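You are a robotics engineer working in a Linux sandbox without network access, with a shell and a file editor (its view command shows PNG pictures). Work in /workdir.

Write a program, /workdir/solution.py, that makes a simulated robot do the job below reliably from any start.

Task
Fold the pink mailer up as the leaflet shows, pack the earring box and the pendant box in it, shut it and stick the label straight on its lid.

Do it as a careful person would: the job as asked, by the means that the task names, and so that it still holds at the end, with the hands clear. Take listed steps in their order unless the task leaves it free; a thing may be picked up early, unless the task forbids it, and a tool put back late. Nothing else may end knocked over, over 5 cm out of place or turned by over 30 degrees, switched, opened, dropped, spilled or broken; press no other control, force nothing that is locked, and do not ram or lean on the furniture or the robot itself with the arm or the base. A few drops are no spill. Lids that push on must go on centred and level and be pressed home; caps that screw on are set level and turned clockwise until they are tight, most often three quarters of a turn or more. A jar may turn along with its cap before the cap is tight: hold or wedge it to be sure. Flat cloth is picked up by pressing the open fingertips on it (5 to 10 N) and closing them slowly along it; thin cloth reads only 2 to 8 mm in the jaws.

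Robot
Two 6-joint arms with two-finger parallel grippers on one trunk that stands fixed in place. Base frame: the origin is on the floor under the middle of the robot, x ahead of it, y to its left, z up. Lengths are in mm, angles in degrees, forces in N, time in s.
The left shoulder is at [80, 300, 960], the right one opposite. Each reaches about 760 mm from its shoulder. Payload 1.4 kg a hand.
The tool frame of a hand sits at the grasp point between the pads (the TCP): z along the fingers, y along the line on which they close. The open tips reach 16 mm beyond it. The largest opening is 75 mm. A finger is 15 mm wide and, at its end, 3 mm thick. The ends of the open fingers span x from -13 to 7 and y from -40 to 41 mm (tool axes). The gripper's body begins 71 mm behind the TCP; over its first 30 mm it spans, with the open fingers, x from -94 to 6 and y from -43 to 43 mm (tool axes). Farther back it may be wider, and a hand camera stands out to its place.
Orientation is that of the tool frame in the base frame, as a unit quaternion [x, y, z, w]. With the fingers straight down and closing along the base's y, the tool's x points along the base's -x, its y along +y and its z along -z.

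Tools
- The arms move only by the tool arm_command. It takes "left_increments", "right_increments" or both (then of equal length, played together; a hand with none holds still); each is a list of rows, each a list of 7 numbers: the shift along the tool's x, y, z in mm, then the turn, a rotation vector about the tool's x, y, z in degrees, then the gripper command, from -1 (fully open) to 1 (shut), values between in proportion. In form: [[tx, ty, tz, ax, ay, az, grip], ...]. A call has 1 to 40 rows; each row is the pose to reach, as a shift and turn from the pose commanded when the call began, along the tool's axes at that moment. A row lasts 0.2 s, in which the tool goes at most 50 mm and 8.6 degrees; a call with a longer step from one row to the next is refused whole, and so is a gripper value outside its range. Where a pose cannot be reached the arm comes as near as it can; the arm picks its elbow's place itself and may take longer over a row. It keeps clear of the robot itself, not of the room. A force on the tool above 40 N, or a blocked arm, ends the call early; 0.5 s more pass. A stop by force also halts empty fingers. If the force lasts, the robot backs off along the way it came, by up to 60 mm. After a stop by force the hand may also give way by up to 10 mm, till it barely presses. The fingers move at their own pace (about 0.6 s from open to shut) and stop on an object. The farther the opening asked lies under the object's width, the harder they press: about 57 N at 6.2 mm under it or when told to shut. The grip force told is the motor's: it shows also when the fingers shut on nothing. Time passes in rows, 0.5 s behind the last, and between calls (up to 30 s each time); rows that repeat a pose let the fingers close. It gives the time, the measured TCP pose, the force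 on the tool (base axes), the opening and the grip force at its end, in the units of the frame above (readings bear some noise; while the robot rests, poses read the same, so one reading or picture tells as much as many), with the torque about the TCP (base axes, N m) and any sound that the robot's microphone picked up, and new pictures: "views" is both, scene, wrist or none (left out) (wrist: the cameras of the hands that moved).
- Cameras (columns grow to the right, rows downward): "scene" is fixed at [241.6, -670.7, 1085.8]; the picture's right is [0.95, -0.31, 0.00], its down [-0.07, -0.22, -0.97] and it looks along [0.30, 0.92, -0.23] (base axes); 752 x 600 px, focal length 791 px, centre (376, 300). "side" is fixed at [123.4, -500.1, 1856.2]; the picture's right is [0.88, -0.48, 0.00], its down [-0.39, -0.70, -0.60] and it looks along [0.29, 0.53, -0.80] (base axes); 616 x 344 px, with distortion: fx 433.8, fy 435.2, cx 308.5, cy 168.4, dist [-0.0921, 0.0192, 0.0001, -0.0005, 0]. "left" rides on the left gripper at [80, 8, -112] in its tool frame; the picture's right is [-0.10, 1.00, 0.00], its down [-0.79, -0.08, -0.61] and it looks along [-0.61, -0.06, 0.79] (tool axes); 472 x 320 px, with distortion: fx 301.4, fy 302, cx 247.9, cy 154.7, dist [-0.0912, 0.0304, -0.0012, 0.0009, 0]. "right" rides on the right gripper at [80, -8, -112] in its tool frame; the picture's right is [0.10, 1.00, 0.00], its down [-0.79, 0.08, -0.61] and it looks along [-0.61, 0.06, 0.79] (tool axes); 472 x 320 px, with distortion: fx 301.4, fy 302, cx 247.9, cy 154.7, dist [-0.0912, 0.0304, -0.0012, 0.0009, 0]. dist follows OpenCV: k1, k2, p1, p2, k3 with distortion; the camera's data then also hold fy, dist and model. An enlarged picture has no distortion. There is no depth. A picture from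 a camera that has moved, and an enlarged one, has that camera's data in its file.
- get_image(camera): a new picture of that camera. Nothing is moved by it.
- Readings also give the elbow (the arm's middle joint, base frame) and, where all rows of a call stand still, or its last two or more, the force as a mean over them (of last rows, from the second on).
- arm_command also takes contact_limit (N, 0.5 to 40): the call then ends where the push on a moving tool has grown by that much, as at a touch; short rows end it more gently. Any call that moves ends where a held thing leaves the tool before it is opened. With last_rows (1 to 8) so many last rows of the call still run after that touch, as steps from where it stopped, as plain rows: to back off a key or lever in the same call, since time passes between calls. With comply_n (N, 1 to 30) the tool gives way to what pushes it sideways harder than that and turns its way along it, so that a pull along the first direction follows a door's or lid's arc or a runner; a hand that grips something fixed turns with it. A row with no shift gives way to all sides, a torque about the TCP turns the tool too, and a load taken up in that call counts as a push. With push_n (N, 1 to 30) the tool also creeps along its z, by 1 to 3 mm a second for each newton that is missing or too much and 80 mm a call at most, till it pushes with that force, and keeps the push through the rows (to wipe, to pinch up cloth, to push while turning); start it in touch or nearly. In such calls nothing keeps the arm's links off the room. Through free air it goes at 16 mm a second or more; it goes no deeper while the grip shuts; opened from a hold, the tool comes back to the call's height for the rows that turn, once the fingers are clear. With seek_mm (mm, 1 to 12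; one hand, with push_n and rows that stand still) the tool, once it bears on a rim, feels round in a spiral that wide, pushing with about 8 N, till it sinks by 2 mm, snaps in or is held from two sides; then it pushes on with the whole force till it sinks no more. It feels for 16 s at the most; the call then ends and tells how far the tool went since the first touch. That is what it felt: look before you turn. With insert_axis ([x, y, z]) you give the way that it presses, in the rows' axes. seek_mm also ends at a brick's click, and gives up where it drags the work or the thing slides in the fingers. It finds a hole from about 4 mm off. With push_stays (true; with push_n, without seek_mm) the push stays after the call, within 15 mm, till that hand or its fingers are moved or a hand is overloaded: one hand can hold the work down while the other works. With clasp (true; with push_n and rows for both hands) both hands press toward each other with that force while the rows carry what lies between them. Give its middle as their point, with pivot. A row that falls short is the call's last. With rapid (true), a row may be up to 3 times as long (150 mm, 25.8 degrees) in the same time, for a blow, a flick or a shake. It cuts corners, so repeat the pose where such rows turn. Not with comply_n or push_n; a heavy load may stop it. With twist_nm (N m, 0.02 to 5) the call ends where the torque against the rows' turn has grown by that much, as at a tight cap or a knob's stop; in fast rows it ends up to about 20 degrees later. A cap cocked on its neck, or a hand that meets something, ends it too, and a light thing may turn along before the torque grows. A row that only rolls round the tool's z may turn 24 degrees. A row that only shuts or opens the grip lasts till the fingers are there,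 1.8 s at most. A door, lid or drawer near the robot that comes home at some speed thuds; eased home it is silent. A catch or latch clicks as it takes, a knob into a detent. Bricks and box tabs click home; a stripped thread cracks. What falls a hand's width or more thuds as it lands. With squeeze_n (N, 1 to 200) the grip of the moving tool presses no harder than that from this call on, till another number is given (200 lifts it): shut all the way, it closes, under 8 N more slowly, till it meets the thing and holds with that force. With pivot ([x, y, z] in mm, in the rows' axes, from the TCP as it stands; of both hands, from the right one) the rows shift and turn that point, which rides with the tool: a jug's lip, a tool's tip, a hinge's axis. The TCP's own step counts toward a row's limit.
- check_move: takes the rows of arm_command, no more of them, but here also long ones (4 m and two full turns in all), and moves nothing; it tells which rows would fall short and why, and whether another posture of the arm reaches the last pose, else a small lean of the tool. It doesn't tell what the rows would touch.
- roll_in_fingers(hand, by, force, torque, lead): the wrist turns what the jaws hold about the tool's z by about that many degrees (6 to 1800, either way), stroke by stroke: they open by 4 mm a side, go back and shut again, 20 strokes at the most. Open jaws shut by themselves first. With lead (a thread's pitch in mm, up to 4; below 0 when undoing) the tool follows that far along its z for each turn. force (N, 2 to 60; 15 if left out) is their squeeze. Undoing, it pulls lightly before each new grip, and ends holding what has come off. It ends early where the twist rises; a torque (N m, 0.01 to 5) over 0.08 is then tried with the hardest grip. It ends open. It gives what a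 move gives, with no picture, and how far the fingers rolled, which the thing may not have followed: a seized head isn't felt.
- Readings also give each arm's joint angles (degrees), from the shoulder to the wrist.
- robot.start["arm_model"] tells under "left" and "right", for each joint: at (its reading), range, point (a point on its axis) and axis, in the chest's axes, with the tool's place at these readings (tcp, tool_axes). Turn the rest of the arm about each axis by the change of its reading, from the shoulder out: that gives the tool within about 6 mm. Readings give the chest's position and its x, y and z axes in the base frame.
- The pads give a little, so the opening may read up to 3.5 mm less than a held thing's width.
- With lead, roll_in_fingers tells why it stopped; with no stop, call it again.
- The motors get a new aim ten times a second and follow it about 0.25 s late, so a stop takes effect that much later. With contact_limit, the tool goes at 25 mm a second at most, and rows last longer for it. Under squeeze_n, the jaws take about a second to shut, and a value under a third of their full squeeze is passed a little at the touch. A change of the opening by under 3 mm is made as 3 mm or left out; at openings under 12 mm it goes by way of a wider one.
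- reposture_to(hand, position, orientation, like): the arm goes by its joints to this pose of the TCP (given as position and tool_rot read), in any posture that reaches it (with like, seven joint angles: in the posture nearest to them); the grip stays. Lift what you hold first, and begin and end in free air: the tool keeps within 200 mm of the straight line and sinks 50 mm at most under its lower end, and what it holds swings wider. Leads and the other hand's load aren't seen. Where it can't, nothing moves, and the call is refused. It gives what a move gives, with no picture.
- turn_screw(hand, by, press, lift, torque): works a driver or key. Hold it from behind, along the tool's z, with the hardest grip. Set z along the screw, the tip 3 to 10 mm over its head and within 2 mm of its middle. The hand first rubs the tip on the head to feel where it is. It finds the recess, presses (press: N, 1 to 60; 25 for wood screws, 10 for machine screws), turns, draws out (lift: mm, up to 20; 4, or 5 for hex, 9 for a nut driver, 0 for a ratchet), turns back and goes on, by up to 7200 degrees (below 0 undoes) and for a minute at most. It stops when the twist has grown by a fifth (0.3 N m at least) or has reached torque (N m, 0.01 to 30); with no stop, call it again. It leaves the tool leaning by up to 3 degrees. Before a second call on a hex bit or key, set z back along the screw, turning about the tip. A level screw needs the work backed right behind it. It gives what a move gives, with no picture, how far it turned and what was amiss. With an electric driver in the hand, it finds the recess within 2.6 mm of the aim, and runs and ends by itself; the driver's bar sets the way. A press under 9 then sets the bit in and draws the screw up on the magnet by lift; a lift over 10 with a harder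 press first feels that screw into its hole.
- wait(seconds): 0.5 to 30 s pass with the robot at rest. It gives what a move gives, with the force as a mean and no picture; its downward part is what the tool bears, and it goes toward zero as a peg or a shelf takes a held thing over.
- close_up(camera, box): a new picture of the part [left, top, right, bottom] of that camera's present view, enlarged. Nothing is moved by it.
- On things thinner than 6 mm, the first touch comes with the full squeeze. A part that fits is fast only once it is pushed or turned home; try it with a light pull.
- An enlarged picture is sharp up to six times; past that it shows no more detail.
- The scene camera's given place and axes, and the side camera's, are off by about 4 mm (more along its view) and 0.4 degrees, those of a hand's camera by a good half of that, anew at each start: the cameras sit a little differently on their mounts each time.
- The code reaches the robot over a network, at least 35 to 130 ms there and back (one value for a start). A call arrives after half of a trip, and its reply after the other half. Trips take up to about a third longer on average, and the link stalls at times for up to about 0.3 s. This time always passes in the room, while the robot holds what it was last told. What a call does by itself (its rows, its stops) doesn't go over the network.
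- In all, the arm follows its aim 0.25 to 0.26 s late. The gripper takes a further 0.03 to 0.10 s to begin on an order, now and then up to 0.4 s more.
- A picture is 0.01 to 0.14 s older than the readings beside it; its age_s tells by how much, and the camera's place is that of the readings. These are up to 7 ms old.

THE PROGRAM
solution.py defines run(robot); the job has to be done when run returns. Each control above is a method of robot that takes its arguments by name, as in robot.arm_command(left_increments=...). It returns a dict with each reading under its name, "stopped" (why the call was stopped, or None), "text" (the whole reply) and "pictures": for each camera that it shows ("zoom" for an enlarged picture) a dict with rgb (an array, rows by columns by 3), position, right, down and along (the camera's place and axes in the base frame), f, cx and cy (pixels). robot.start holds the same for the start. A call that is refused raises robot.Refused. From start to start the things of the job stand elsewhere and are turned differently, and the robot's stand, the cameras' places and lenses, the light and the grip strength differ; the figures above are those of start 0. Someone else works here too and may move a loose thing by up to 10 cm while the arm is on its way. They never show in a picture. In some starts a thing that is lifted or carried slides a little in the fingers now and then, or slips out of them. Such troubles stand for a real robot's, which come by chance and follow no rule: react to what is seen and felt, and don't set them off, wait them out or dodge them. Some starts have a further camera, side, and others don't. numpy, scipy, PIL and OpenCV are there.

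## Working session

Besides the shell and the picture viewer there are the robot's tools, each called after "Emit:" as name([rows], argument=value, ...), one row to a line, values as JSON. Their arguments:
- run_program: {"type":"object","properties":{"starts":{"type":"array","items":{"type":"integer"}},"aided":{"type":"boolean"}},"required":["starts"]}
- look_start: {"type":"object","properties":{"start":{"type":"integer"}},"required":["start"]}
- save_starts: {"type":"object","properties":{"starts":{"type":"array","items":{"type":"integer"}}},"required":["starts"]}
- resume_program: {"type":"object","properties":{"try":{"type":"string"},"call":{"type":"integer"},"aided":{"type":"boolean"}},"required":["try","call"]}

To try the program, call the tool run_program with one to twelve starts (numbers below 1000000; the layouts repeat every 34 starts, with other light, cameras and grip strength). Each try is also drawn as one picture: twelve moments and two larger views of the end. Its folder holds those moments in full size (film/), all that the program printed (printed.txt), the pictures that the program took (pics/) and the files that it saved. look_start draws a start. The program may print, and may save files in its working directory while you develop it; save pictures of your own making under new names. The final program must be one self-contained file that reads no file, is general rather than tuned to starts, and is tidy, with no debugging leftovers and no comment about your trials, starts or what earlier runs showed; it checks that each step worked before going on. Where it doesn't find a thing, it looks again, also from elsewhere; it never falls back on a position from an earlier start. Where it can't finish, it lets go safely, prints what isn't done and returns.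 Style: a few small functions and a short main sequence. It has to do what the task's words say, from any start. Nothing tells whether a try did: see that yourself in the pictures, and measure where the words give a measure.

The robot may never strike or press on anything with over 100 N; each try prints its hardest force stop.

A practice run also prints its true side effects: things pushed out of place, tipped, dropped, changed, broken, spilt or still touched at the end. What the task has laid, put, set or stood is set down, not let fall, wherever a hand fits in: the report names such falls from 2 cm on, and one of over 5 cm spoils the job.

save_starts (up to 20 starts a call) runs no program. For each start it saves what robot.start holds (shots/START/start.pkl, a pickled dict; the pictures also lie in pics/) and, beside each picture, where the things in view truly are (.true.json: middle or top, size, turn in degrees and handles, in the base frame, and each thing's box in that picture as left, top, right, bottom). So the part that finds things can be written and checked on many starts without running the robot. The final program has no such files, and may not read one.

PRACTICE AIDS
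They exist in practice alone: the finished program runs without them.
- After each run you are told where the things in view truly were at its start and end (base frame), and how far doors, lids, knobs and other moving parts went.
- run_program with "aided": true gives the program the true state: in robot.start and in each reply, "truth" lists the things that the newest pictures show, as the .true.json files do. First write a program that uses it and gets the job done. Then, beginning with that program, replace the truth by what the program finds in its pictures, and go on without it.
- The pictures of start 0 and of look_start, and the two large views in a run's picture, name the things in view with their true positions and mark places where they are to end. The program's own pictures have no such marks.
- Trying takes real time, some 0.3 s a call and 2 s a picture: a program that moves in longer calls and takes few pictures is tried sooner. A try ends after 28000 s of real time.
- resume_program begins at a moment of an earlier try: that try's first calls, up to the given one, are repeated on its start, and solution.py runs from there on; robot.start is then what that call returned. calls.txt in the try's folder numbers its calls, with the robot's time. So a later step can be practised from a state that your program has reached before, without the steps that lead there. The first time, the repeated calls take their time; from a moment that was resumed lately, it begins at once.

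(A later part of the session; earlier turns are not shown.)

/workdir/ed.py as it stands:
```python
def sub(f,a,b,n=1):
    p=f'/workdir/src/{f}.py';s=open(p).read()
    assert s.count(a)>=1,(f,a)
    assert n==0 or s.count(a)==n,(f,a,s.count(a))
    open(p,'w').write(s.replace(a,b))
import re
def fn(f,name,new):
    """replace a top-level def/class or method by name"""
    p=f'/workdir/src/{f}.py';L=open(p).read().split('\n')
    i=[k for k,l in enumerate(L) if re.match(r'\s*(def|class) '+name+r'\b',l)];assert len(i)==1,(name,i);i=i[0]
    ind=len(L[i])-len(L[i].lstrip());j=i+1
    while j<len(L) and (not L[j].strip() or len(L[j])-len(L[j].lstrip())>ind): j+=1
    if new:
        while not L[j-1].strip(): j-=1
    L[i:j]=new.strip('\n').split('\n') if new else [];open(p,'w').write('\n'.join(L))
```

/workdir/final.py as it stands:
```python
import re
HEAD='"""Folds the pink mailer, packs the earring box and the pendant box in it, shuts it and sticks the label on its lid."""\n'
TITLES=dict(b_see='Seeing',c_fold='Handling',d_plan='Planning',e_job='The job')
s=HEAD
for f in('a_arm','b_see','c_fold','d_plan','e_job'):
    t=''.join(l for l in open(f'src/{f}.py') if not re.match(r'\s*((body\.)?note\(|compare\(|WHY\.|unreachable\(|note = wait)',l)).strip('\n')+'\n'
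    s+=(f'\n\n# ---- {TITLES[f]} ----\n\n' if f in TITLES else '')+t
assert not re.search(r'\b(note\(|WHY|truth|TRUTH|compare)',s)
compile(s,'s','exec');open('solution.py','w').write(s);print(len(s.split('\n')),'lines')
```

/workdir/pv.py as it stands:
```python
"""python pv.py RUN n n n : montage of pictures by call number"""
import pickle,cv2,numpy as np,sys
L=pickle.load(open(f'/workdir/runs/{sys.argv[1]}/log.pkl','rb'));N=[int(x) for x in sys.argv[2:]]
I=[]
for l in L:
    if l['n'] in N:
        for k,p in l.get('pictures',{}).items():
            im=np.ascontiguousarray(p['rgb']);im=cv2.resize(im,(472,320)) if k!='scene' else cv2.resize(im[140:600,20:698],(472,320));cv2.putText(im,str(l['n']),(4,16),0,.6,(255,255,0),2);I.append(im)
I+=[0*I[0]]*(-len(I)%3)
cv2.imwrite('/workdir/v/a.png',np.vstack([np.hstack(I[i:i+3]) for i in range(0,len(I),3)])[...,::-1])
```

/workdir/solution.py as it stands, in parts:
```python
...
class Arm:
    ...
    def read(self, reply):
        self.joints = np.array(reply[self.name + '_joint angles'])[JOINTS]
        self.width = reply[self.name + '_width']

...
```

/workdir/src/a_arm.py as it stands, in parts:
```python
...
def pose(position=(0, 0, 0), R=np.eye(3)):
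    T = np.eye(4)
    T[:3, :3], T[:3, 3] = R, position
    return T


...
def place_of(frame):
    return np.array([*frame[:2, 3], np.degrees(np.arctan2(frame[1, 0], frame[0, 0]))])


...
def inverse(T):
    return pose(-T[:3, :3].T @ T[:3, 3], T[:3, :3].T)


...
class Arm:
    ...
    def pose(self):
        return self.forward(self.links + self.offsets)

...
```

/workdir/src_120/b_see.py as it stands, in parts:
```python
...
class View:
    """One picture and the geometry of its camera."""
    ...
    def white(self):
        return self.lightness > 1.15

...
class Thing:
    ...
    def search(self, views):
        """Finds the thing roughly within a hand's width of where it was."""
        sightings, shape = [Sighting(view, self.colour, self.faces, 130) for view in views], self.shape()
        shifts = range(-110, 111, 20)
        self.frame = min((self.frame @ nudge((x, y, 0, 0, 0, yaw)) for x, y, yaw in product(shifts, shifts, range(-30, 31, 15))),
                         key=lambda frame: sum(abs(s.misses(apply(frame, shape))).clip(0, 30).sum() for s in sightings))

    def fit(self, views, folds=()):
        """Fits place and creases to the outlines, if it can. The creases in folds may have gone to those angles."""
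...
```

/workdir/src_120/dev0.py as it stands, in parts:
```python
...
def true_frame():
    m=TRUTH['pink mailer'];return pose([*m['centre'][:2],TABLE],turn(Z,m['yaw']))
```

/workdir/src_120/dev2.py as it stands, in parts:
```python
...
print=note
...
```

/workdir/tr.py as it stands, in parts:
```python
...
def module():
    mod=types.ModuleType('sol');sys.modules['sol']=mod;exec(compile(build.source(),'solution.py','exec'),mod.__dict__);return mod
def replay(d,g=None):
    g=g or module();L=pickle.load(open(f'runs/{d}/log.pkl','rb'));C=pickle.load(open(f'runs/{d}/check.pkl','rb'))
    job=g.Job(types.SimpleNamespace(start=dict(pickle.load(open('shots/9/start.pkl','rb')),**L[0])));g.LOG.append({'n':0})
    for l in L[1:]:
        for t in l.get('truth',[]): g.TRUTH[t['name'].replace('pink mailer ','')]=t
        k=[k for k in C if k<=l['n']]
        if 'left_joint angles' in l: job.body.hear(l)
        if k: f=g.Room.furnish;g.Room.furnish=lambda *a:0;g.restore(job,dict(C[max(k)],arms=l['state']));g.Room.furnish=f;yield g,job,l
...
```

```bash
cd /workdir && python ns.py 125 | cut -c1-320; grep -h " roll  " runs/125*/notes.txt | cut -d' ' -f4- | tr '\n' '|'; grep -h "tucked\|WEDGED" runs/125*/notes.txt | cut -d' ' -f2-3 | tr '\n' '|'; grep -h "label \[" runs/125*/notes.txt | cut -d' ' -f3- | tr '\n' '|'
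```

```text
== 125_start262 47 calibrated 0.95 | 322 astray: [6.8 -1.5 4.] | 404 DONE
== 125_start267 47 calibrated 0.92 | 397 stick the label on: the pictures do not show it done | 430 stick the label on: the label is neither in its place nor on its stand | 444 DONE
== 125_start268 47 calibrated 0.97 | 288 pack the pendant box: the left fingers stand 38.0 mm apart | 421 DONE
== 125_start269 47 calibrated 0.95 | 55 unreachable left [582. 460. 840.] [-17. 65. 34. 62. 85. -16.] 1 | 391 DONE
== 125_start270 47 calibrated 0.97 | 65 crease a back ear: the ear slipped off the fingertip | 68 SHORT left row 6 (row 6: the arm would meet the other arm; short by 6.0 mm and 0.0 degr | 81 crease a back ear: the ear slipped off the fingertip | 83 unreachable left [481. 134. 848.] [30. 69. 32. 85. 125. 41.] -0 | 127 a
== 125_start271 47 calibrated 0.90 | 402 DONE
== 125_start272 47 calibrated 0.94 | 363 DONE
== 125_start273 47 calibrated 0.98 | 260 pack the pendant box: the left fingers stand 27.8 mm apart | 396 DONE
== 125_start274 47 calibrated 0.96 | 376 DONE
== 125_start275 47 calibrated 0.94 | 375 DONE
== 125_start276 47 calibrated 0.96 | 159 crease the other back ear: the pictures do not show it done | 402 DONE
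== 125_start277 47 calibrated 0.96 | 159 err [2.5 0.3 -0.1] | 363 err [2.9 0.6 -0.1] | 363 DONE
lO90 lT101 lI14|rO90 rT103 rI12 M392,3,-96|rO90 rT100 rI18|lO90 lT102 lI10|lO90 lT102 lI12|rO89 rT100 rI12 M404,59,-82|lO90 lT102 lI12|rO90 rT103 rI13|lO90 lT101 lI13|rO89 rT100 rI13|lO90 lT102 lI12|rBE90 rO88 rT100 rI14|lO90 lT89 lI28|rO90 rT101 rI13|rO90 rT100 rI13|lO89 lT100 lI11|lO90 lT102 lI12|rO89 rT101 rI15|lO90 lT101 lI13|rO89 rT101 rI16|rO90 rT98 rI14|lBE91 lO89 lT100 lI12|lO90 lT100 lI13|rO90 rT101 rI13|tucked 4.7|tucked 4.3|tucked 6.7|tucked 16.5|WEDGED |tucked 8.8|tucked 6.1|tucked 5.0|tucked 6.0|tucked 4.1|tucked 2.8|tucked 5.0|tucked 6.3|[ 1.  -2.4 -0. ] z798.0  |[ 3.   1.1 -0. ] z799.0  |[ 3.   1.1 -0. ] z799.0  |[ 3.   1.1 -0. ] z799.0  |[ 3.   1.1 -0. ] z799.0  |[ 3.   1.1 -0. ] z799.0  |[ 0.6 -4.2 -0. ] z798.0  |[4.  0.8 0. ] z798.0  |[ 3.8  3.3 -1. ] z798.0  |[ 1.7  2.2 -1. ] z799.0  |[ 2.7  1.3 -0. ] z798.0  |[ 0.7  4.4 -1. ] z798.0  |[-0.3  3.9 -1. ] z798.0  |[ 1.5  1.8 -1. ] z798.0  |[ 2.9  3.6 -1. ] z798.0  |[ 3.9  4.  -0. ] z798.0  |
```

```bash
cd /workdir && awk '$1>=380' runs/125_start267/notes.txt | cut -c1-130; grep -h -B3 -A2 WEDGED runs/125*/notes.txt | cut -c1-100; awk '$1>=140 && $1<=172' runs/125_start276/notes.txt | cut -c1-130; python pv.py 125_start267 396 397 409 410 442 443 444
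```

```text
381 peeled 0.2  
382 fit labe 0 6  
396 fit labe 200 42  
397 label seen False [ 0.  0. -0.]  
397 label [ 3.   1.1 -0. ] z799.0  
397 err [ 1.3 -1.1 -0.2]   
397 stick the label on: the pictures do not show it done  
408 fit pink 600 53  
408 label [ 3.   1.1 -0. ] z799.0  
408 err [ 0.3 -0.4 -0.7]   
410 fit labe 200 37  
411 label seen False [0. 0. 0.]  
411 label [ 3.   1.1 -0. ] z799.0  
411 err [ 0.3 -0.4 -0.7]   
411 stick the label on 0.00 []  
413 fit labe 0 9  
413 fit labe 178 59  
428 spot label 0.73  
430 fit labe 200 31  
430 stick the label on: the label is neither in its place nor on its stand  
441 fit pink 600 51  
441 label [ 3.   1.1 -0. ] z799.0  
441 err [-1.  -0.  -0.7]   
443 fit labe 200 27  
444 label seen True [ 5.3 -1.6 -2.2]  
444 label [ 3.   1.1 -0. ] z799.0  
444 err [-1.  -0.  -0.7]   
444 DONE  
354 (49, 114) [ 7.5  4.4 46.8] Lid35 Tk130
357 (72, 114) [12.7  3.  37.8] Lid61 Tk133 lW88 M393,15,-94
358 tucked 16.5  Lid66 Tk108
359 WEDGED  Lid91 Tk88
360 shut  
368 fit pink 600 1  
144 under [42.9 -1.   3.7] rBE5 M466,54,-111
145 arc 67 0.5 [12.5  0.6 36.6] rBE1
146 arc 102 0.5 [-11.7  -0.6  37.8] 
147 arc 125 0.5 [-25.4  -2.7  30.5] 
148 arc 160 0.5 [-30.5  -7.2   5.3] 
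149 flat [-31.6  -7.1   0.7] 
159 fit pink 600 0  
159 err [0.2 0.6 0.5]   
159 crease the other back ear: the pictures do not show it done  
170 fit pink 600 0  
170 err [ 0.5 -0.3  0.5]   
170 crease the other back ear 0.00 [1]  
```

View /workdir/v/a.png

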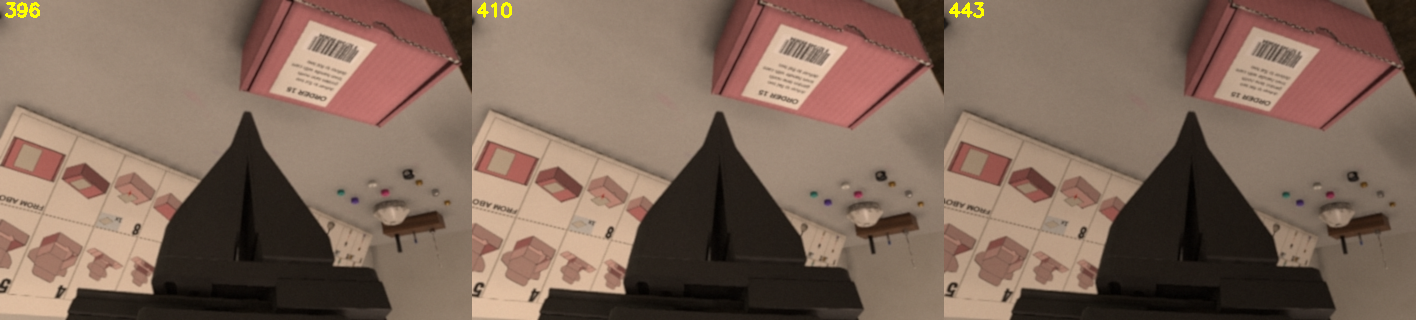

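```bash
cd /workdir && cat tr.py | head -30; cat > lb.py <<'EOF'
import sys,tr,re,numpy as np,glob,cv2
from dataclasses import replace
g=tr.module()
def stuck(s): return s.white | g.ndimage.binary_opening(g.ndimage.binary_fill_holes(s.pink) & ~s.pink, iterations=4)
g.View.stuck=property(stuck);I=[]
for d in [x[5:] for a in sys.argv[1:] for x in sorted(glob.glob(f'runs/{a}*'))]:
    N=[int(l.split()[0])-1 for l in open(f'runs/{d}/notes.txt') if 'label seen' in l][:1]
    if not N: continue
    for g,job,l in tr.replay(d,g):
        if l['n'] in N and 'right' in l['pictures']:
            v=g.View(job.cameras[1],l['pictures']['right']);o=[]
            for c in('white','stuck'):
                place=g.true_frame()@g.LABEL_PLACE;lab=replace(job.label,frame=place,height=58,colour=c);f=lab.fit([v]);o+=[g.OUT[-1].split()[4],f,g.place_of(g.inverse(place)@lab.frame).round()]
            print(d[-3:],*o,end=' | ')
EOF
python lb.py 125 120 117
```

```text
"""python tr.py RUN from to : fingertips in the true mailer frame per call"""
import sys,pickle,types,glob,numpy as np,build
def module():
    mod=types.ModuleType('sol');sys.modules['sol']=mod;exec(compile(build.source(),'solution.py','exec'),mod.__dict__);return mod
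def replay(d,g=None):
    g=g or module();L=pickle.load(open(f'runs/{d}/log.pkl','rb'));C=pickle.load(open(f'runs/{d}/check.pkl','rb'))
    job=g.Job(types.SimpleNamespace(start=dict(pickle.load(open('shots/9/start.pkl','rb')),**L[0])));g.LOG.append({'n':0})
    for l in L[1:]:
        for t in l.get('truth',[]): g.TRUTH[t['name'].replace('pink mailer ','')]=t
        k=[k for k in C if k<=l['n']]
        if 'left_joint angles' in l: job.body.hear(l)
        if k: f=g.Room.furnish;g.Room.furnish=lambda *a:0;g.restore(job,dict(C[max(k)],arms=l['state']));g.Room.furnish=f;yield g,job,l
if __name__=='__main__':
    for g,job,l in replay(sys.argv[1]):
        b=g.brief()
        if int(sys.argv[2])<=l['n']<=int(sys.argv[3]):
            F=g.inverse(g.true_frame(*sys.argv[4:]))
            print(l['n'],l['call'][:3],*[f"{a.name[0]}{g.apply(F,a.fingertip).round(1)} want{g.apply(F,a.at.point).round(0)} w{a.width} g{l[a.name+'_grip_force']} f{(F[:3,:3]@l[a.name+'_wrist_force']).round(0)}" for a in job.body.arms if a.name+'_increments' in l['kw']],b,l.get('stopped') or '')
262 0 True [ 0. -4.  1.] 0 True [ 0. -4.  1.] | 267 37 False [ 0.  0. -0.] 37 False [ 0.  0. -0.] | 268 0 True [ 1. -7.  2.] 0 True [ 1. -7.  2.] | 269 0 True [5. 0. 1.] 0 True [5. 0. 1.] | 270 0 True [4. 3. 1.] 0 True [4. 3. 1.] | 271 0 True [2. 1. 1.] 0 True [2. 1. 1.] | 272 0 True [3. 1. 2.] 0 True [3. 1. 2.] | 273 0 True [1. 4. 1.] 0 True [1. 4. 1.] | 274 0 True [-1.  4.  0.] 0 True [-1.  4.  0.] | 275 0 True [1. 1. 1.] 0 True [2. 1. 1.] | 276 0 True [2. 4. 1.] 0 True [2. 4. 1.] | 277 0 True [4. 4. 1.] 0 True [4. 4. 1.] | 254 0 True [ 6. -1.  1.] 0 True [ 6. -1.  1.] | 257 0 True [1. 4. 2.] 0 True [1. 4. 2.] | 258 0 True [2. 0. 2.] 0 True [2. 0. 2.] | 259 0 True [ 5. -4.  2.] 0 True [ 5. -4.  2.] | 260 0 True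 [-1. -2.  1.] 0 True [-1. -2.  1.] | 261 0 True [-1.  1.  1.] 0 True [-1.  1.  1.] | 262 0 True [-3. -3.  0.] 0 True [-3. -3.  0.] | 263 0 True [ 3. -4.  1.] 0 True [ 3. -4.  1.] | 264 0 True [1. 2. 1.] 0 True [1. 2. 1.] | 265 0 True [0. 3. 1.] 0 True [0. 3. 1.] | 245 0 True [1. 0. 1.] 0 True [1. 0. 1.] | 246 0 True [1. 1. 1.] 0 True [1. 1. 1.] | 247 0 True [-0.  3.  1.] 0 True [-0.  3.  1.] | 248 0 True [-0.  2.  1.] 0 True [-0.  2.  1.] | 250 0 True [2. 1. 1.] 0 True [2. 1. 1.] | 251 0 True [ 3. -1.  1.] 0 True [ 3. -1.  1.] | 252 0 True [-2.  5.  1.] 0 True [-2.  5.  1.] | 255 0 True [-2. -5.  2.] 0 True [-2. -5.  2.] | 266 0 True [-1. -1. -0.] 0 True [-1. -1. -0.] | 
```

```bash
cd /workdir && python - <<'EOF'
import tr,numpy as np,cv2
for g,job,l in tr.replay('125_start267'):
    if l['n']==396:
        v=g.View(job.cameras[1],l['pictures']['right'])
        I=[np.uint8(v.rgb)]+[np.uint8(np.dstack([m*255]*3)) for m in(v.white,v.pink)]
        cv2.imwrite('v/a.png',cv2.resize(np.hstack([i[:140,220:] for i in I]),None,fx=1.8,fy=1.8,interpolation=0)[...,::-1])
EOF
```

```text
(no output)
```

View /workdir/v/a.png

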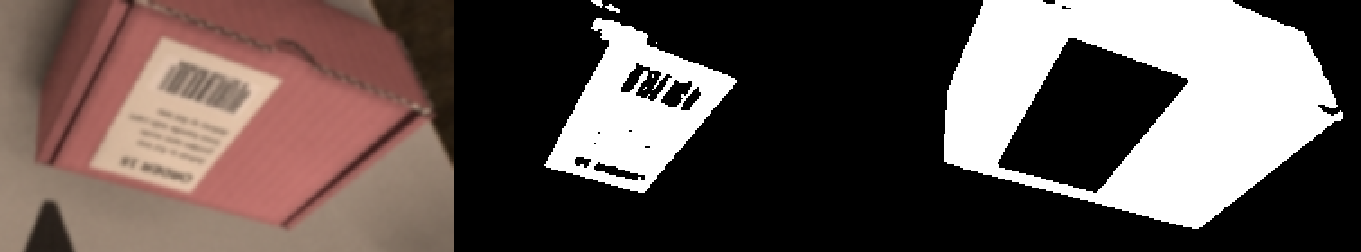

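```bash
cd /workdir && cat > lb.py <<'EOF'
import sys,tr,re,numpy as np,glob,cv2
from dataclasses import replace
g=tr.module()
g.View.stuck=property(lambda s:(s.lightness>1.15)&~s.pink);I=[]
for d in [x[5:] for a in sys.argv[1:] for x in sorted(glob.glob(f'runs/{a}*'))]:
    N=[int(l.split()[0]) for l in open(f'runs/{d}/notes.txt') if re.search(r'fit labe [1-9]\d\d',l)]
    o=[]
    for g,job,l in tr.replay(d,g):
        if l['n'] in N and l['n']>60 and 'right' in l['pictures']:
            v=g.View(job.cameras[1],l['pictures']['right']);h=g.TRUTH['label']['centre'][2]-740
            for c in('white','stuck'):
                lab=replace(job.label,frame=g.true_frame('label')@g.pose(h*g.Z),height=h,colour=c);f=lab.fit([v]);o+=['/'.join(g.OUT[-1].split()[3:5])]
    print(d[-3:],*[x for x in o if x!='200/0'] and o,end=' | ')
EOF
python lb.py 125 120 117 113 112; python - <<'EOF'
from ed import *
sub('b_see', "return self.lightness > 1.15", "return (self.lightness > 1.15) & ~self.pink")
EOF
```

```text
262 | 267 151/0 151/0 200/37 200/0 200/32 200/0 0/0 0/0 200/31 200/0 200/26 200/0 | 268 | 269 | 270 | 271 | 272 | 273 | 274 | 275 | 276 | 277 | 249 | 254 | 256 | 257 | 258 | 259 | 260 186/0 186/0 200/0 200/0 | 261 | 262 | 263 | 264 | 265 | 245 | 246 | 247 | 248 | 249 | 250 | 251 | 252 | 253 | 254 | 255 | 266 | 204 | 207 | 224 | 225 | 226 194/0 194/0 200/0 200/0 | 227 | 228 | 229 | 230 | 231 | 232 | 233 155/0 155/0 200/24 200/0 | 212 | 213 | 214 | 215 | 216 | 217 | 218 | 219 | 220 | 221 | 222 | 223 | 
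```

```bash
cd /workdir && python final.py && rm -rf src_126 && cp -r src src_126 && cp solution.py final_126.py && python - <<'EOF'
import ast,re,collections
s=open('solution.py').read();t=ast.parse(s)
names=collections.Counter(re.findall(r'[A-Za-z_]\w*',s))
d=set()
for n in ast.walk(t):
    if isinstance(n,(ast.FunctionDef,ast.ClassDef)): d.add(n.name)
    if isinstance(n,ast.Name) and isinstance(n.ctx,ast.Store): d.add(n.id)
    if isinstance(n,ast.alias): d.add(n.asname or n.name)
print([x for x in d if names[x]<2]);print(max(map(len,s.split('\n'))));print([l for l in s.split('\n') if '#' in l])
for f in ast.walk(t):
    if isinstance(f,ast.FunctionDef):
        used={n.id for n in ast.walk(f) if isinstance(n,ast.Name) and isinstance(n.ctx,ast.Load)}
        u=[a for a in [a.arg for a in f.args.args]+[n.id for n in ast.walk(f) if isinstance(n,ast.Name) and isinstance(n.ctx,ast.Store)] if a not in used and a not in('self','_')]
        if u: print(f.name,u)
EOF
```

```text
1529 lines
[]
168
['# ---- Seeing ----', '# ---- Handling ----', '    if np.linalg.norm(body.lag(arm)[:2]) > 10:  # the crease is wedged between the fingers', '# ---- Planning ----', "GUARD = np.array([189, 0, 865])  # the robot halts a command that takes a ball's middle behind and below this", 'GIVE = 2.5  # mm by which the command lies beyond the arm for each newton of push', '# ---- The job ----']
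park ['mailer']
lag ['arm']
```

Emit:
run_program(starts=[312,313,314,315,316,317,318,319,320,321,322,323])

```text
start 312: the program ran to its end; ended at 1029 s after 386 calls; force stops 0; side effects: none; picture: runs/126_start312/film.png
truly, at the start (base frame, mm): pink mailer middle [308.0, -19.0, 741.0], turned -110.0 degrees; earring box middle [438.0, 205.0, 749.0], turned -85.0 degrees; pink mailer inside top [311.0, -20.0, 742.0], turned -110.0 degrees; pendant box middle [540.0, 191.0, 749.0], turned 14.0 degrees; label middle [444.0, -318.0, 802.0], turned -65.0 degrees; brass spacer bead middle [325.0, 540.0, 744.0], turned -90.0 degrees; pen finial middle [325.0, 450.0, 747.0], turned -90.0 degrees; ink refill middle [435.0, 620.0, 777.0], turned -90.0 degrees; marble pen holder middle [435.0, 480.0, 761.0], turned -90.0 degrees; pen parts block middle [435.0, 620.0, 757.0], turned -90.0 degrees; pen barrel middle [480.0, 620.0, 783.0], turned -90.0 degrees; brass spacer bead middle [335.0, 380.0, 744.0], turned -90.0 degrees; pink clay bead middle [405.0, 380.0, 746.0], turned -90.0 degrees; pink mailer right outer wall middle [269.0, -122.0, 741.0], turned to -0.0 degrees (shut 90.0, open 0.0); pink mailer right back ear middle [346.0, -140.0, 741.0], turned to 0.0 degrees (shut 90.0, open 0.0); pink mailer right wall top middle [258.0, -151.0, 741.0], turned to -0.0 degrees (shut 90.0, open 0.0)
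truly, at the end (base frame, mm): pink mailer middle [429.0, 8.0, 741.0], turned -72.0 degrees; earring box middle [415.0, 43.0, 751.0], turned -161.0 degrees; pink mailer inside top [433.0, 10.0, 742.0], turned -72.0 degrees; pendant box middle [438.0, -21.0, 751.0], turned 106.0 degrees; label middle [434.0, -14.0, 798.0], turned -72.0 degrees; daisy clay bead middle [335.0, 320.0, 748.0], turned -90.0 degrees; white clay bead middle [405.0, 320.0, 745.0], turned -90.0 degrees; label stand middle [446.0, -317.0, 771.0], turned -65.0 degrees; pink mailer left wall top middle [405.0, 83.0, 799.0], turned to 90.1 degrees (shut 90.0, open 0.0); brass spacer bead middle [335.0, 380.0, 744.0], turned -90.0 degrees; pink clay bead middle [405.0, 380.0, 746.0], turned -90.0 degrees; teal clay bead middle [475.0, 320.0, 745.0], turned -90.0 degrees; pink mailer left outer wall middle [405.0, 86.0, 770.0], turned to 89.5 degrees (shut 90.0, open 0.0); pink mailer right front ear middle [426.0, -75.0, 769.0], turned to 89.4 degrees (shut 90.0, open 0.0); pink mailer right wall top middle [453.0, -67.0, 799.0], turned to 89.0 degrees (shut 90.0, open 0.0); pink mailer left inner wall middle [406.0, 81.0, 771.0], turned to 89.2 degrees (shut 90.0, open 0.0)
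truly, parts that move: pink mailer right outer wall turns from 90 (shut) to 0 (open) degrees: -0 at the start, -0.7 to 90.4 on the way, 89.5 at the end; pink mailer right back ear turns from 90 (shut) to 0 (open) degrees: 0 at the start, 0 to 172 on the way, 89.5 at the end; pink mailer right wall top turns from 90 (shut) to 0 (open) degrees: -0 at the start, -0 to 101 on the way, 89 at the end; pink mailer right lid wing turns from 90 (shut) to 0 (open) degrees: 0 at the start, 0 to 172 on the way, 89 at the end; pink mailer left inner wall turns from 90 (shut) to 0 (open) degrees: -0 at the start, -0 to 105.2 on the way, 89.2 at the end; pink mailer left wall top turns from 90 (shut) to 0 (open) degrees: -0 at the start, -0 to 103.1 on the way, 90.1 at the end; pink mailer left outer wall turns from 90 (shut) to 0 (open) degrees: -0 at the start, -0 to 90.4 on the way, 89.5 at the end; pink mailer lid turns from 90 (shut) to 0 (open) degrees: -0 at the start, -34.2 to 91.5 on the way, 91.5 at the end
The mailer is folded, packed, shut and labelled.

start 313: the program ran to its end; ended at 1011 s after 388 calls; force stops 0; side effects: none; picture: runs/126_start313/film.png
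truly, at the start (base frame, mm): pink mailer middle [464.0, -86.0, 741.0], turned 37.0 degrees; earring box middle [398.0, 223.0, 749.0], turned -177.0 degrees; pink mailer inside top [461.0, -83.0, 742.0], turned 37.0 degrees; pendant box middle [685.0, 240.0, 749.0], turned -10.0 degrees; label middle [545.0, -273.0, 802.0], turned -64.0 degrees; pink mailer tuck flap middle [321.0, 100.0, 741.0], turned to -0.0 degrees (shut 90.0, open 0.0); pink mailer lid middle [367.0, 40.0, 741.0], turned to -0.0 degrees (shut 90.0, open 0.0); white clay slug middle [435.0, -485.0, 747.0], turned -90.0 degrees; pink mailer right lid wing middle [441.0, 98.0, 741.0], turned to 0.0 degrees (shut 90.0, open 0.0); pink mailer left lid wing middle [292.0, -16.0, 741.0], turned to 0.0 degrees (shut 90.0, open 0.0); black clay slug middle [435.0, -420.0, 747.0], turned -90.0 degrees; pink mailer back wall middle [415.0, -22.0, 741.0], turned to -0.0 degrees (shut 90.0, open 0.0); pink clay slug middle [505.0, -490.0, 747.0], turned -90.0 degrees; pink mailer right back ear middle [496.0, 37.0, 741.0], turned to 0.0 degrees (shut 90.0, open 0.0); pink mailer left back ear middle [336.0, -85.0, 741.0], turned to 0.0 degrees (shut 90.0, open 0.0); purple clay slug middle [505.0, -425.0, 747.0], turned -90.0 degrees
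truly, at the end (base frame, mm): pink mailer middle [453.0, -11.0, 741.0], turned -75.0 degrees; earring box middle [440.0, 27.0, 751.0], turned 104.0 degrees; pink mailer inside top [457.0, -9.0, 742.0], turned -75.0 degrees; pendant box middle [455.0, -39.0, 751.0], turned -77.0 degrees; label middle [461.0, -33.0, 798.0], turned -74.0 degrees; pink mailer left wall top middle [432.0, 65.0, 799.0], turned to 87.8 degrees (shut 90.0, open 0.0); daisy clay bead middle [435.0, 370.0, 748.0], turned -90.0 degrees; pink mailer left outer wall middle [432.0, 68.0, 770.0], turned to 89.5 degrees (shut 90.0, open 0.0); pink mailer right front ear middle [446.0, -94.0, 769.0], turned to 89.4 degrees (shut 90.0, open 0.0); pink mailer right wall top middle [474.0, -86.0, 799.0], turned to 90.1 degrees (shut 90.0, open 0.0); pink mailer left front ear middle [404.0, 57.0, 769.0], turned to 89.4 degrees (shut 90.0, open 0.0); pink mailer left lid wing middle [434.0, 60.0, 775.0], turned to 89.0 degrees (shut 90.0, open 0.0); pink mailer left inner wall middle [433.0, 63.0, 771.0], turned to 91.4 degrees (shut 90.0, open 0.0); pink mailer left back ear middle [460.0, 73.0, 768.0], turned to 89.5 degrees (shut 90.0, open 0.0); label stand middle [547.0, -272.0, 771.0], turned -64.0 degrees; black clay slug middle [435.0, -420.0, 747.0], turned -90.0 degrees
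truly, parts that move: pink mailer tuck flap turns from 90 (shut) to 0 (open) degrees: -0 at the start, -0.9 to 123.5 on the way, 88.2 at the end; pink mailer lid turns from 90 (shut) to 0 (open) degrees: -0 at the start, -36.2 to 91.4 on the way, 91.4 at the end; pink mailer right lid wing turns from 90 (shut) to 0 (open) degrees: 0 at the start, 0 to 172.1 on the way, 89 at the end; pink mailer left lid wing turns from 90 (shut) to 0 (open) degrees: 0 at the start, -1.3 to 172.1 on the way, 89 at the end; pink mailer back wall turns from 90 (shut) to 0 (open) degrees: -0 at the start, -1.1 to 91.4 on the way, 91 at the end; pink mailer right back ear turns from 90 (shut) to 0 (open) degrees: 0 at the start, 0 to 172 on the way, 89.5 at the end; pink mailer left back ear turns from 90 (shut) to 0 (open) degrees: 0 at the start, -0.6 to 172 on the way, 89.5 at the end; pink mailer left inner wall turns from 90 (shut) to 0 (open) degrees: -0 at the start, -0 to 105.1 on the way, 91.4 at the end
The mailer is folded, packed, shut and labelled.

start 314: the program ran to its end; ended at 1110 s after 424 calls; force stops 0; side effects: none; picture: runs/126_start314/film.png
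truly, at the start (base frame, mm): pink mailer middle [508.0, 132.0, 741.0], turned -155.0 degrees; earring box middle [479.0, 405.0, 749.0], turned 82.0 degrees; pink mailer inside top [509.0, 128.0, 742.0], turned -155.0 degrees; pendant box middle [368.0, 385.0, 749.0], turned -69.0 degrees; label middle [323.0, -62.0, 802.0], turned -106.0 degrees; label stand middle [325.0, -62.0, 771.0], turned -106.0 degrees; pink mailer right inner wall middle [353.0, 58.0, 741.0], turned to -0.0 degrees (shut 90.0, open 0.0); pink mailer right wall top middle [380.0, 71.0, 741.0], turned to -0.0 degrees (shut 90.0, open 0.0); pink mailer right outer wall middle [408.0, 85.0, 741.0], turned to -0.0 degrees (shut 90.0, open 0.0); pink mailer right back ear middle [451.0, 18.0, 741.0], turned to 0.0 degrees (shut 90.0, open 0.0); pink mailer right front ear middle [383.0, 160.0, 741.0], turned to -0.0 degrees (shut 90.0, open 0.0); pink mailer right lid wing middle [492.0, -53.0, 741.0], turned to 0.0 degrees (shut 90.0, open 0.0); pen finial middle [375.0, 600.0, 747.0], turned -90.0 degrees; brass spacer bead middle [385.0, 530.0, 744.0], turned -90.0 degrees; daisy clay bead middle [385.0, 470.0, 748.0], turned -90.0 degrees; pink mailer back wall middle [542.0, 60.0, 741.0], turned to -0.0 degrees (shut 90.0, open 0.0)
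truly, at the end (base frame, mm): pink mailer middle [409.0, 86.0, 741.0], turned -76.0 degrees; earring box middle [395.0, 121.0, 751.0], turned 12.0 degrees; pink mailer inside top [413.0, 87.0, 742.0], turned -76.0 degrees; pendant box middle [418.0, 58.0, 751.0], turned -79.0 degrees; label middle [417.0, 66.0, 798.0], turned -76.0 degrees; label stand middle [325.0, -62.0, 771.0], turned -106.0 degrees; pink mailer left wall top middle [390.0, 163.0, 799.0], turned to 88.7 degrees (shut 90.0, open 0.0); pink mailer right wall top middle [428.0, 10.0, 799.0], turned to 88.5 degrees (shut 90.0, open 0.0); pink mailer right front ear middle [400.0, 3.0, 769.0], turned to 89.4 degrees (shut 90.0, open 0.0); daisy clay bead middle [385.0, 470.0, 748.0], turned -90.0 degrees; pink mailer left outer wall middle [390.0, 165.0, 770.0], turned to 89.5 degrees (shut 90.0, open 0.0); pink mailer left front ear middle [362.0, 156.0, 769.0], turned to 89.4 degrees (shut 90.0, open 0.0); pink mailer left inner wall middle [391.0, 160.0, 771.0], turned to 90.6 degrees (shut 90.0, open 0.0); pink mailer left lid wing middle [392.0, 156.0, 775.0], turned to 90.7 degrees (shut 90.0, open 0.0); pink mailer left back ear middle [418.0, 169.0, 768.0], turned to 89.5 degrees (shut 90.0, open 0.0); pink mailer right outer wall middle [429.0, 8.0, 770.0], turned to 89.5 degrees (shut 90.0, open 0.0)
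truly, parts that move: pink mailer right inner wall turns from 90 (shut) to 0 (open) degrees: -0 at the start, -0 to 105 on the way, 90.8 at the end; pink mailer right wall top turns from 90 (shut) to 0 (open) degrees: -0 at the start, -0 to 100.8 on the way, 88.5 at the end; pink mailer right outer wall turns from 90 (shut) to 0 (open) degrees: -0 at the start, -0.1 to 90.4 on the way, 89.5 at the end; pink mailer right back ear turns from 90 (shut) to 0 (open) degrees: 0 at the start, 0 to 172 on the way, 89.5 at the end; pink mailer right front ear turns from 90 (shut) to 0 (open) degrees: -0 at the start, -77.7 to 172.1 on the way, 89.4 at the end; pink mailer right lid wing turns from 90 (shut) to 0 (open) degrees: 0 at the start, 0 to 172.1 on the way, 89 at the end; pink mailer back wall turns from 90 (shut) to 0 (open) degrees: -0 at the start, -1.4 to 91.8 on the way, 90.9 at the end; pink mailer front wall turns from 90 (shut) to 0 (open) degrees: 0 at the start, 0 to 163.6 on the way, 89.4 at the end
The mailer is folded, packed, shut and labelled.

start 315: the program ran to its end; ended at 897 s after 345 calls; force stops 0; side effects: none; picture: runs/126_start315/film.png
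truly, at the start (base frame, mm): pink mailer middle [398.0, 17.0, 741.0], turned -76.0 degrees; earring box middle [448.0, 272.0, 749.0], turned 8.0 degrees; pink mailer inside top [402.0, 18.0, 742.0], turned -76.0 degrees; pendant box middle [369.0, 354.0, 749.0], turned 118.0 degrees; label middle [578.0, -218.0, 802.0], turned -81.0 degrees; pink mailer left inner wall middle [355.0, 183.0, 741.0], turned to -0.0 degrees (shut 90.0, open 0.0); pink mailer left wall top middle [363.0, 154.0, 741.0], turned to -0.0 degrees (shut 90.0, open 0.0); pink mailer front wall middle [321.0, -3.0, 741.0], turned to 0.0 degrees (shut 90.0, open 0.0); pink mailer left outer wall middle [370.0, 123.0, 741.0], turned to -0.0 degrees (shut 90.0, open 0.0); pink mailer right front ear middle [347.0, -100.0, 741.0], turned to -0.0 degrees (shut 90.0, open 0.0); pink mailer left front ear middle [297.0, 95.0, 741.0], turned to -0.0 degrees (shut 90.0, open 0.0); pink mailer left back ear middle [449.0, 134.0, 741.0], turned to 0.0 degrees (shut 90.0, open 0.0); pink mailer right outer wall middle [426.0, -90.0, 741.0], turned to -0.0 degrees (shut 90.0, open 0.0); pink mailer right wall top middle [433.0, -120.0, 741.0], turned to -0.0 degrees (shut 90.0, open 0.0); daisy clay bead middle [435.0, 370.0, 748.0], turned -90.0 degrees; pink mailer right inner wall middle [441.0, -149.0, 741.0], turned to -0.0 degrees (shut 90.0, open 0.0)
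truly, at the end (base frame, mm): pink mailer middle [420.0, 10.0, 741.0], turned -73.0 degrees; earring box middle [410.0, 48.0, 751.0], turned -75.0 degrees; pink mailer inside top [424.0, 11.0, 742.0], turned -73.0 degrees; label middle [429.0, -11.0, 798.0], turned -73.0 degrees; pink mailer left wall top middle [398.0, 86.0, 799.0], turned to 88.8 degrees (shut 90.0, open 0.0); daisy clay bead middle [435.0, 370.0, 748.0], turned -90.0 degrees; pink mailer left outer wall middle [397.0, 88.0, 770.0], turned to 89.5 degrees (shut 90.0, open 0.0); pink mailer right front ear middle [415.0, -73.0, 769.0], turned to 89.4 degrees (shut 90.0, open 0.0); pink mailer right wall top middle [442.0, -65.0, 799.0], turned to 88.2 degrees (shut 90.0, open 0.0); pink mailer left front ear middle [370.0, 77.0, 769.0], turned to 89.4 degrees (shut 90.0, open 0.0); pink mailer left inner wall middle [398.0, 83.0, 771.0], turned to 90.5 degrees (shut 90.0, open 0.0); pink mailer left lid wing middle [400.0, 80.0, 775.0], turned to 90.9 degrees (shut 90.0, open 0.0); pink mailer left back ear middle [425.0, 94.0, 768.0], turned to 89.5 degrees (shut 90.0, open 0.0); pink mailer right outer wall middle [443.0, -67.0, 770.0], turned to 89.5 degrees (shut 90.0, open 0.0); pink mailer right lid wing middle [441.0, -60.0, 775.0], turned to 89.0 degrees (shut 90.0, open 0.0); pink mailer right inner wall middle [442.0, -62.0, 771.0], turned to 91.0 degrees (shut 90.0, open 0.0)
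truly, parts that move: pink mailer left inner wall turns from 90 (shut) to 0 (open) degrees: -0 at the start, -0 to 105.2 on the way, 90.5 at the end; pink mailer left wall top turns from 90 (shut) to 0 (open) degrees: -0 at the start, -0 to 102.9 on the way, 88.8 at the end; pink mailer front wall turns from 90 (shut) to 0 (open) degrees: 0 at the start, 0 to 164.2 on the way, 89.4 at the end; pink mailer left outer wall turns from 90 (shut) to 0 (open) degrees: -0 at the start, -1 to 90.4 on the way, 89.5 at the end; pink mailer right front ear turns from 90 (shut) to 0 (open) degrees: -0 at the start, -79.1 to 172.1 on the way, 89.4 at the end; pink mailer left front ear turns from 90 (shut) to 0 (open) degrees: -0 at the start, -79.1 to 172.1 on the way, 89.4 at the end; pink mailer left back ear turns from 90 (shut) to 0 (open) degrees: 0 at the start, -1 to 172 on the way, 89.5 at the end; pink mailer right outer wall turns from 90 (shut) to 0 (open) degrees: -0 at the start, -0 to 90.4 on the way, 89.5 at the end
The mailer is folded, packed, shut and labelled.

start 316: the program ran to its end; ended at 980 s after 379 calls; force stops 0; side effects: none; picture: runs/126_start316/film.png
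truly, at the start (base frame, mm): pink mailer middle [488.0, -50.0, 741.0], turned 144.0 degrees; earring box middle [450.0, 231.0, 749.0], turned 81.0 degrees; pink mailer inside top [485.0, -54.0, 742.0], turned 144.0 degrees; pendant box middle [584.0, 174.0, 749.0], turned -149.0 degrees; label middle [454.0, -340.0, 802.0], turned -111.0 degrees; pink mailer right lid wing middle [318.0, -125.0, 741.0], turned to 0.0 degrees (shut 90.0, open 0.0); pink mailer right back ear middle [360.0, -55.0, 741.0], turned to 0.0 degrees (shut 90.0, open 0.0); pink mailer lid middle [394.0, -179.0, 741.0], turned to -0.0 degrees (shut 90.0, open 0.0); pink mailer tuck flap middle [350.0, -240.0, 741.0], turned to -0.0 degrees (shut 90.0, open 0.0); pink mailer back wall middle [441.0, -115.0, 741.0], turned to -0.0 degrees (shut 90.0, open 0.0); pink mailer right outer wall middle [399.0, 14.0, 741.0], turned to -0.0 degrees (shut 90.0, open 0.0); pink mailer right wall top middle [373.0, 33.0, 741.0], turned to -0.0 degrees (shut 90.0, open 0.0); pen finial middle [425.0, 450.0, 747.0], turned -90.0 degrees; pink mailer right inner wall middle [348.0, 50.0, 741.0], turned to -0.0 degrees (shut 90.0, open 0.0); pink mailer left lid wing middle [470.0, -235.0, 741.0], turned to 0.0 degrees (shut 90.0, open 0.0); brass spacer bead middle [425.0, 540.0, 744.0], turned -90.0 degrees
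truly, at the end (base frame, mm): pink mailer middle [414.0, -13.0, 741.0], turned -84.0 degrees; pink mailer inside top [418.0, -13.0, 742.0], turned -84.0 degrees; pendant box middle [416.0, -43.0, 751.0], turned -87.0 degrees; label middle [419.0, -37.0, 798.0], turned -84.0 degrees; pink mailer left wall top middle [405.0, 65.0, 799.0], turned to 88.4 degrees (shut 90.0, open 0.0); daisy clay bead middle [435.0, 320.0, 748.0], turned -90.0 degrees; label stand middle [456.0, -340.0, 771.0], turned -111.0 degrees; pink mailer right wall top middle [422.0, -92.0, 799.0], turned to 88.2 degrees (shut 90.0, open 0.0); pink mailer left front ear middle [376.0, 62.0, 769.0], turned to 89.4 degrees (shut 90.0, open 0.0); pink mailer right front ear middle [393.0, -95.0, 769.0], turned to 89.4 degrees (shut 90.0, open 0.0); pink mailer left outer wall middle [405.0, 67.0, 770.0], turned to 89.5 degrees (shut 90.0, open 0.0); pink mailer left inner wall middle [406.0, 62.0, 771.0], turned to 90.9 degrees (shut 90.0, open 0.0); pink mailer left lid wing middle [406.0, 58.0, 775.0], turned to 90.8 degrees (shut 90.0, open 0.0); pink mailer right outer wall middle [422.0, -94.0, 770.0], turned to 89.5 degrees (shut 90.0, open 0.0); pink mailer right lid wing middle [421.0, -86.0, 775.0], turned to 89.0 degrees (shut 90.0, open 0.0); pink mailer right inner wall middle [421.0, -89.0, 771.0], turned to 91.1 degrees (shut 90.0, open 0.0)
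truly, parts that move: pink mailer right lid wing turns from 90 (shut) to 0 (open) degrees: 0 at the start, 0 to 172 on the way, 89 at the end; pink mailer right back ear turns from 90 (shut) to 0 (open) degrees: 0 at the start, 0 to 172 on the way, 89.5 at the end; pink mailer lid turns from 90 (shut) to 0 (open) degrees: -0 at the start, -35.7 to 91.4 on the way, 91.4 at the end; pink mailer tuck flap turns from 90 (shut) to 0 (open) degrees: -0 at the start, -0.1 to 127.8 on the way, 88.1 at the end; pink mailer back wall turns from 90 (shut) to 0 (open) degrees: -0 at the start, -0.8 to 91.8 on the way, 91 at the end; pink mailer right outer wall turns from 90 (shut) to 0 (open) degrees: -0 at the start, -0.1 to 90.4 on the way, 89.5 at the end; pink mailer right wall top turns from 90 (shut) to 0 (open) degrees: -0 at the start, -0 to 100.7 on the way, 88.2 at the end; pink mailer right inner wall turns from 90 (shut) to 0 (open) degrees: -0 at the start, -0 to 104 on the way, 91.1 at the end
The mailer is folded, packed, shut and labelled.

start 317: the program ran to its end; ended at 1136 s after 434 calls; force stops 0; side effects: none; picture: runs/126_start317/film.png
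truly, at the start (base frame, mm): pink mailer middle [320.0, 170.0, 741.0], turned -108.0 degrees; earring box middle [328.0, 339.0, 751.0], turned 101.0 degrees; pink mailer inside top [324.0, 169.0, 742.0], turned -108.0 degrees; pendant box middle [524.0, 206.0, 751.0], turned 105.0 degrees; label middle [464.0, -223.0, 802.0], turned -109.0 degrees; pink mailer right inner wall middle [268.0, 6.0, 741.0], turned to -0.0 degrees (shut 90.0, open 0.0); pink mailer right wall top middle [277.0, 36.0, 741.0], turned to -0.0 degrees (shut 90.0, open 0.0); pink mailer right outer wall middle [287.0, 65.0, 741.0], turned to -0.0 degrees (shut 90.0, open 0.0); pink mailer right back ear middle [364.0, 51.0, 741.0], turned to 0.0 degrees (shut 90.0, open 0.0); pink mailer right front ear middle [215.0, 98.0, 741.0], turned to -0.0 degrees (shut 90.0, open 0.0); pink mailer left front ear middle [276.0, 290.0, 741.0], turned to -0.0 degrees (shut 90.0, open 0.0); pink mailer left outer wall middle [353.0, 275.0, 741.0], turned to -0.0 degrees (shut 90.0, open 0.0); pink mailer left wall top middle [363.0, 305.0, 741.0], turned to -0.0 degrees (shut 90.0, open 0.0); pink mailer front wall middle [244.0, 194.0, 741.0], turned to 0.0 degrees (shut 90.0, open 0.0); pink mailer left inner wall middle [372.0, 334.0, 741.0], turned to -0.0 degrees (shut 90.0, open 0.0); pink mailer right lid wing middle [444.0, 32.0, 741.0], turned to 0.0 degrees (shut 90.0, open 0.0)
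truly, at the end (base frame, mm): pink mailer middle [383.0, 43.0, 741.0], turned -99.0 degrees; earring box middle [388.0, 80.0, 751.0], turned 80.0 degrees; pink mailer inside top [387.0, 43.0, 742.0], turned -99.0 degrees; pendant box middle [379.0, 15.0, 751.0], turned 79.0 degrees; label middle [378.0, 17.0, 798.0], turned -100.0 degrees; pink mailer right wall top middle [370.0, -34.0, 799.0], turned to 88.8 degrees (shut 90.0, open 0.0); daisy clay bead middle [335.0, 420.0, 748.0], turned -90.0 degrees; pink mailer left wall top middle [395.0, 121.0, 799.0], turned to 88.3 degrees (shut 90.0, open 0.0); label stand middle [465.0, -223.0, 771.0], turned -109.0 degrees; pink mailer left front ear middle [367.0, 126.0, 769.0], turned to 89.4 degrees (shut 90.0, open 0.0); pink mailer right front ear middle [342.0, -30.0, 769.0], turned to 89.4 degrees (shut 90.0, open 0.0); pink mailer right outer wall middle [370.0, -37.0, 770.0], turned to 89.5 degrees (shut 90.0, open 0.0); pink mailer right inner wall middle [371.0, -32.0, 771.0], turned to 90.5 degrees (shut 90.0, open 0.0); pink mailer right lid wing middle [372.0, -28.0, 775.0], turned to 91.0 degrees (shut 90.0, open 0.0); pink mailer left outer wall middle [396.0, 123.0, 770.0], turned to 89.5 degrees (shut 90.0, open 0.0); pink mailer right back ear middle [398.0, -39.0, 768.0], turned to 89.5 degrees (shut 90.0, open 0.0)
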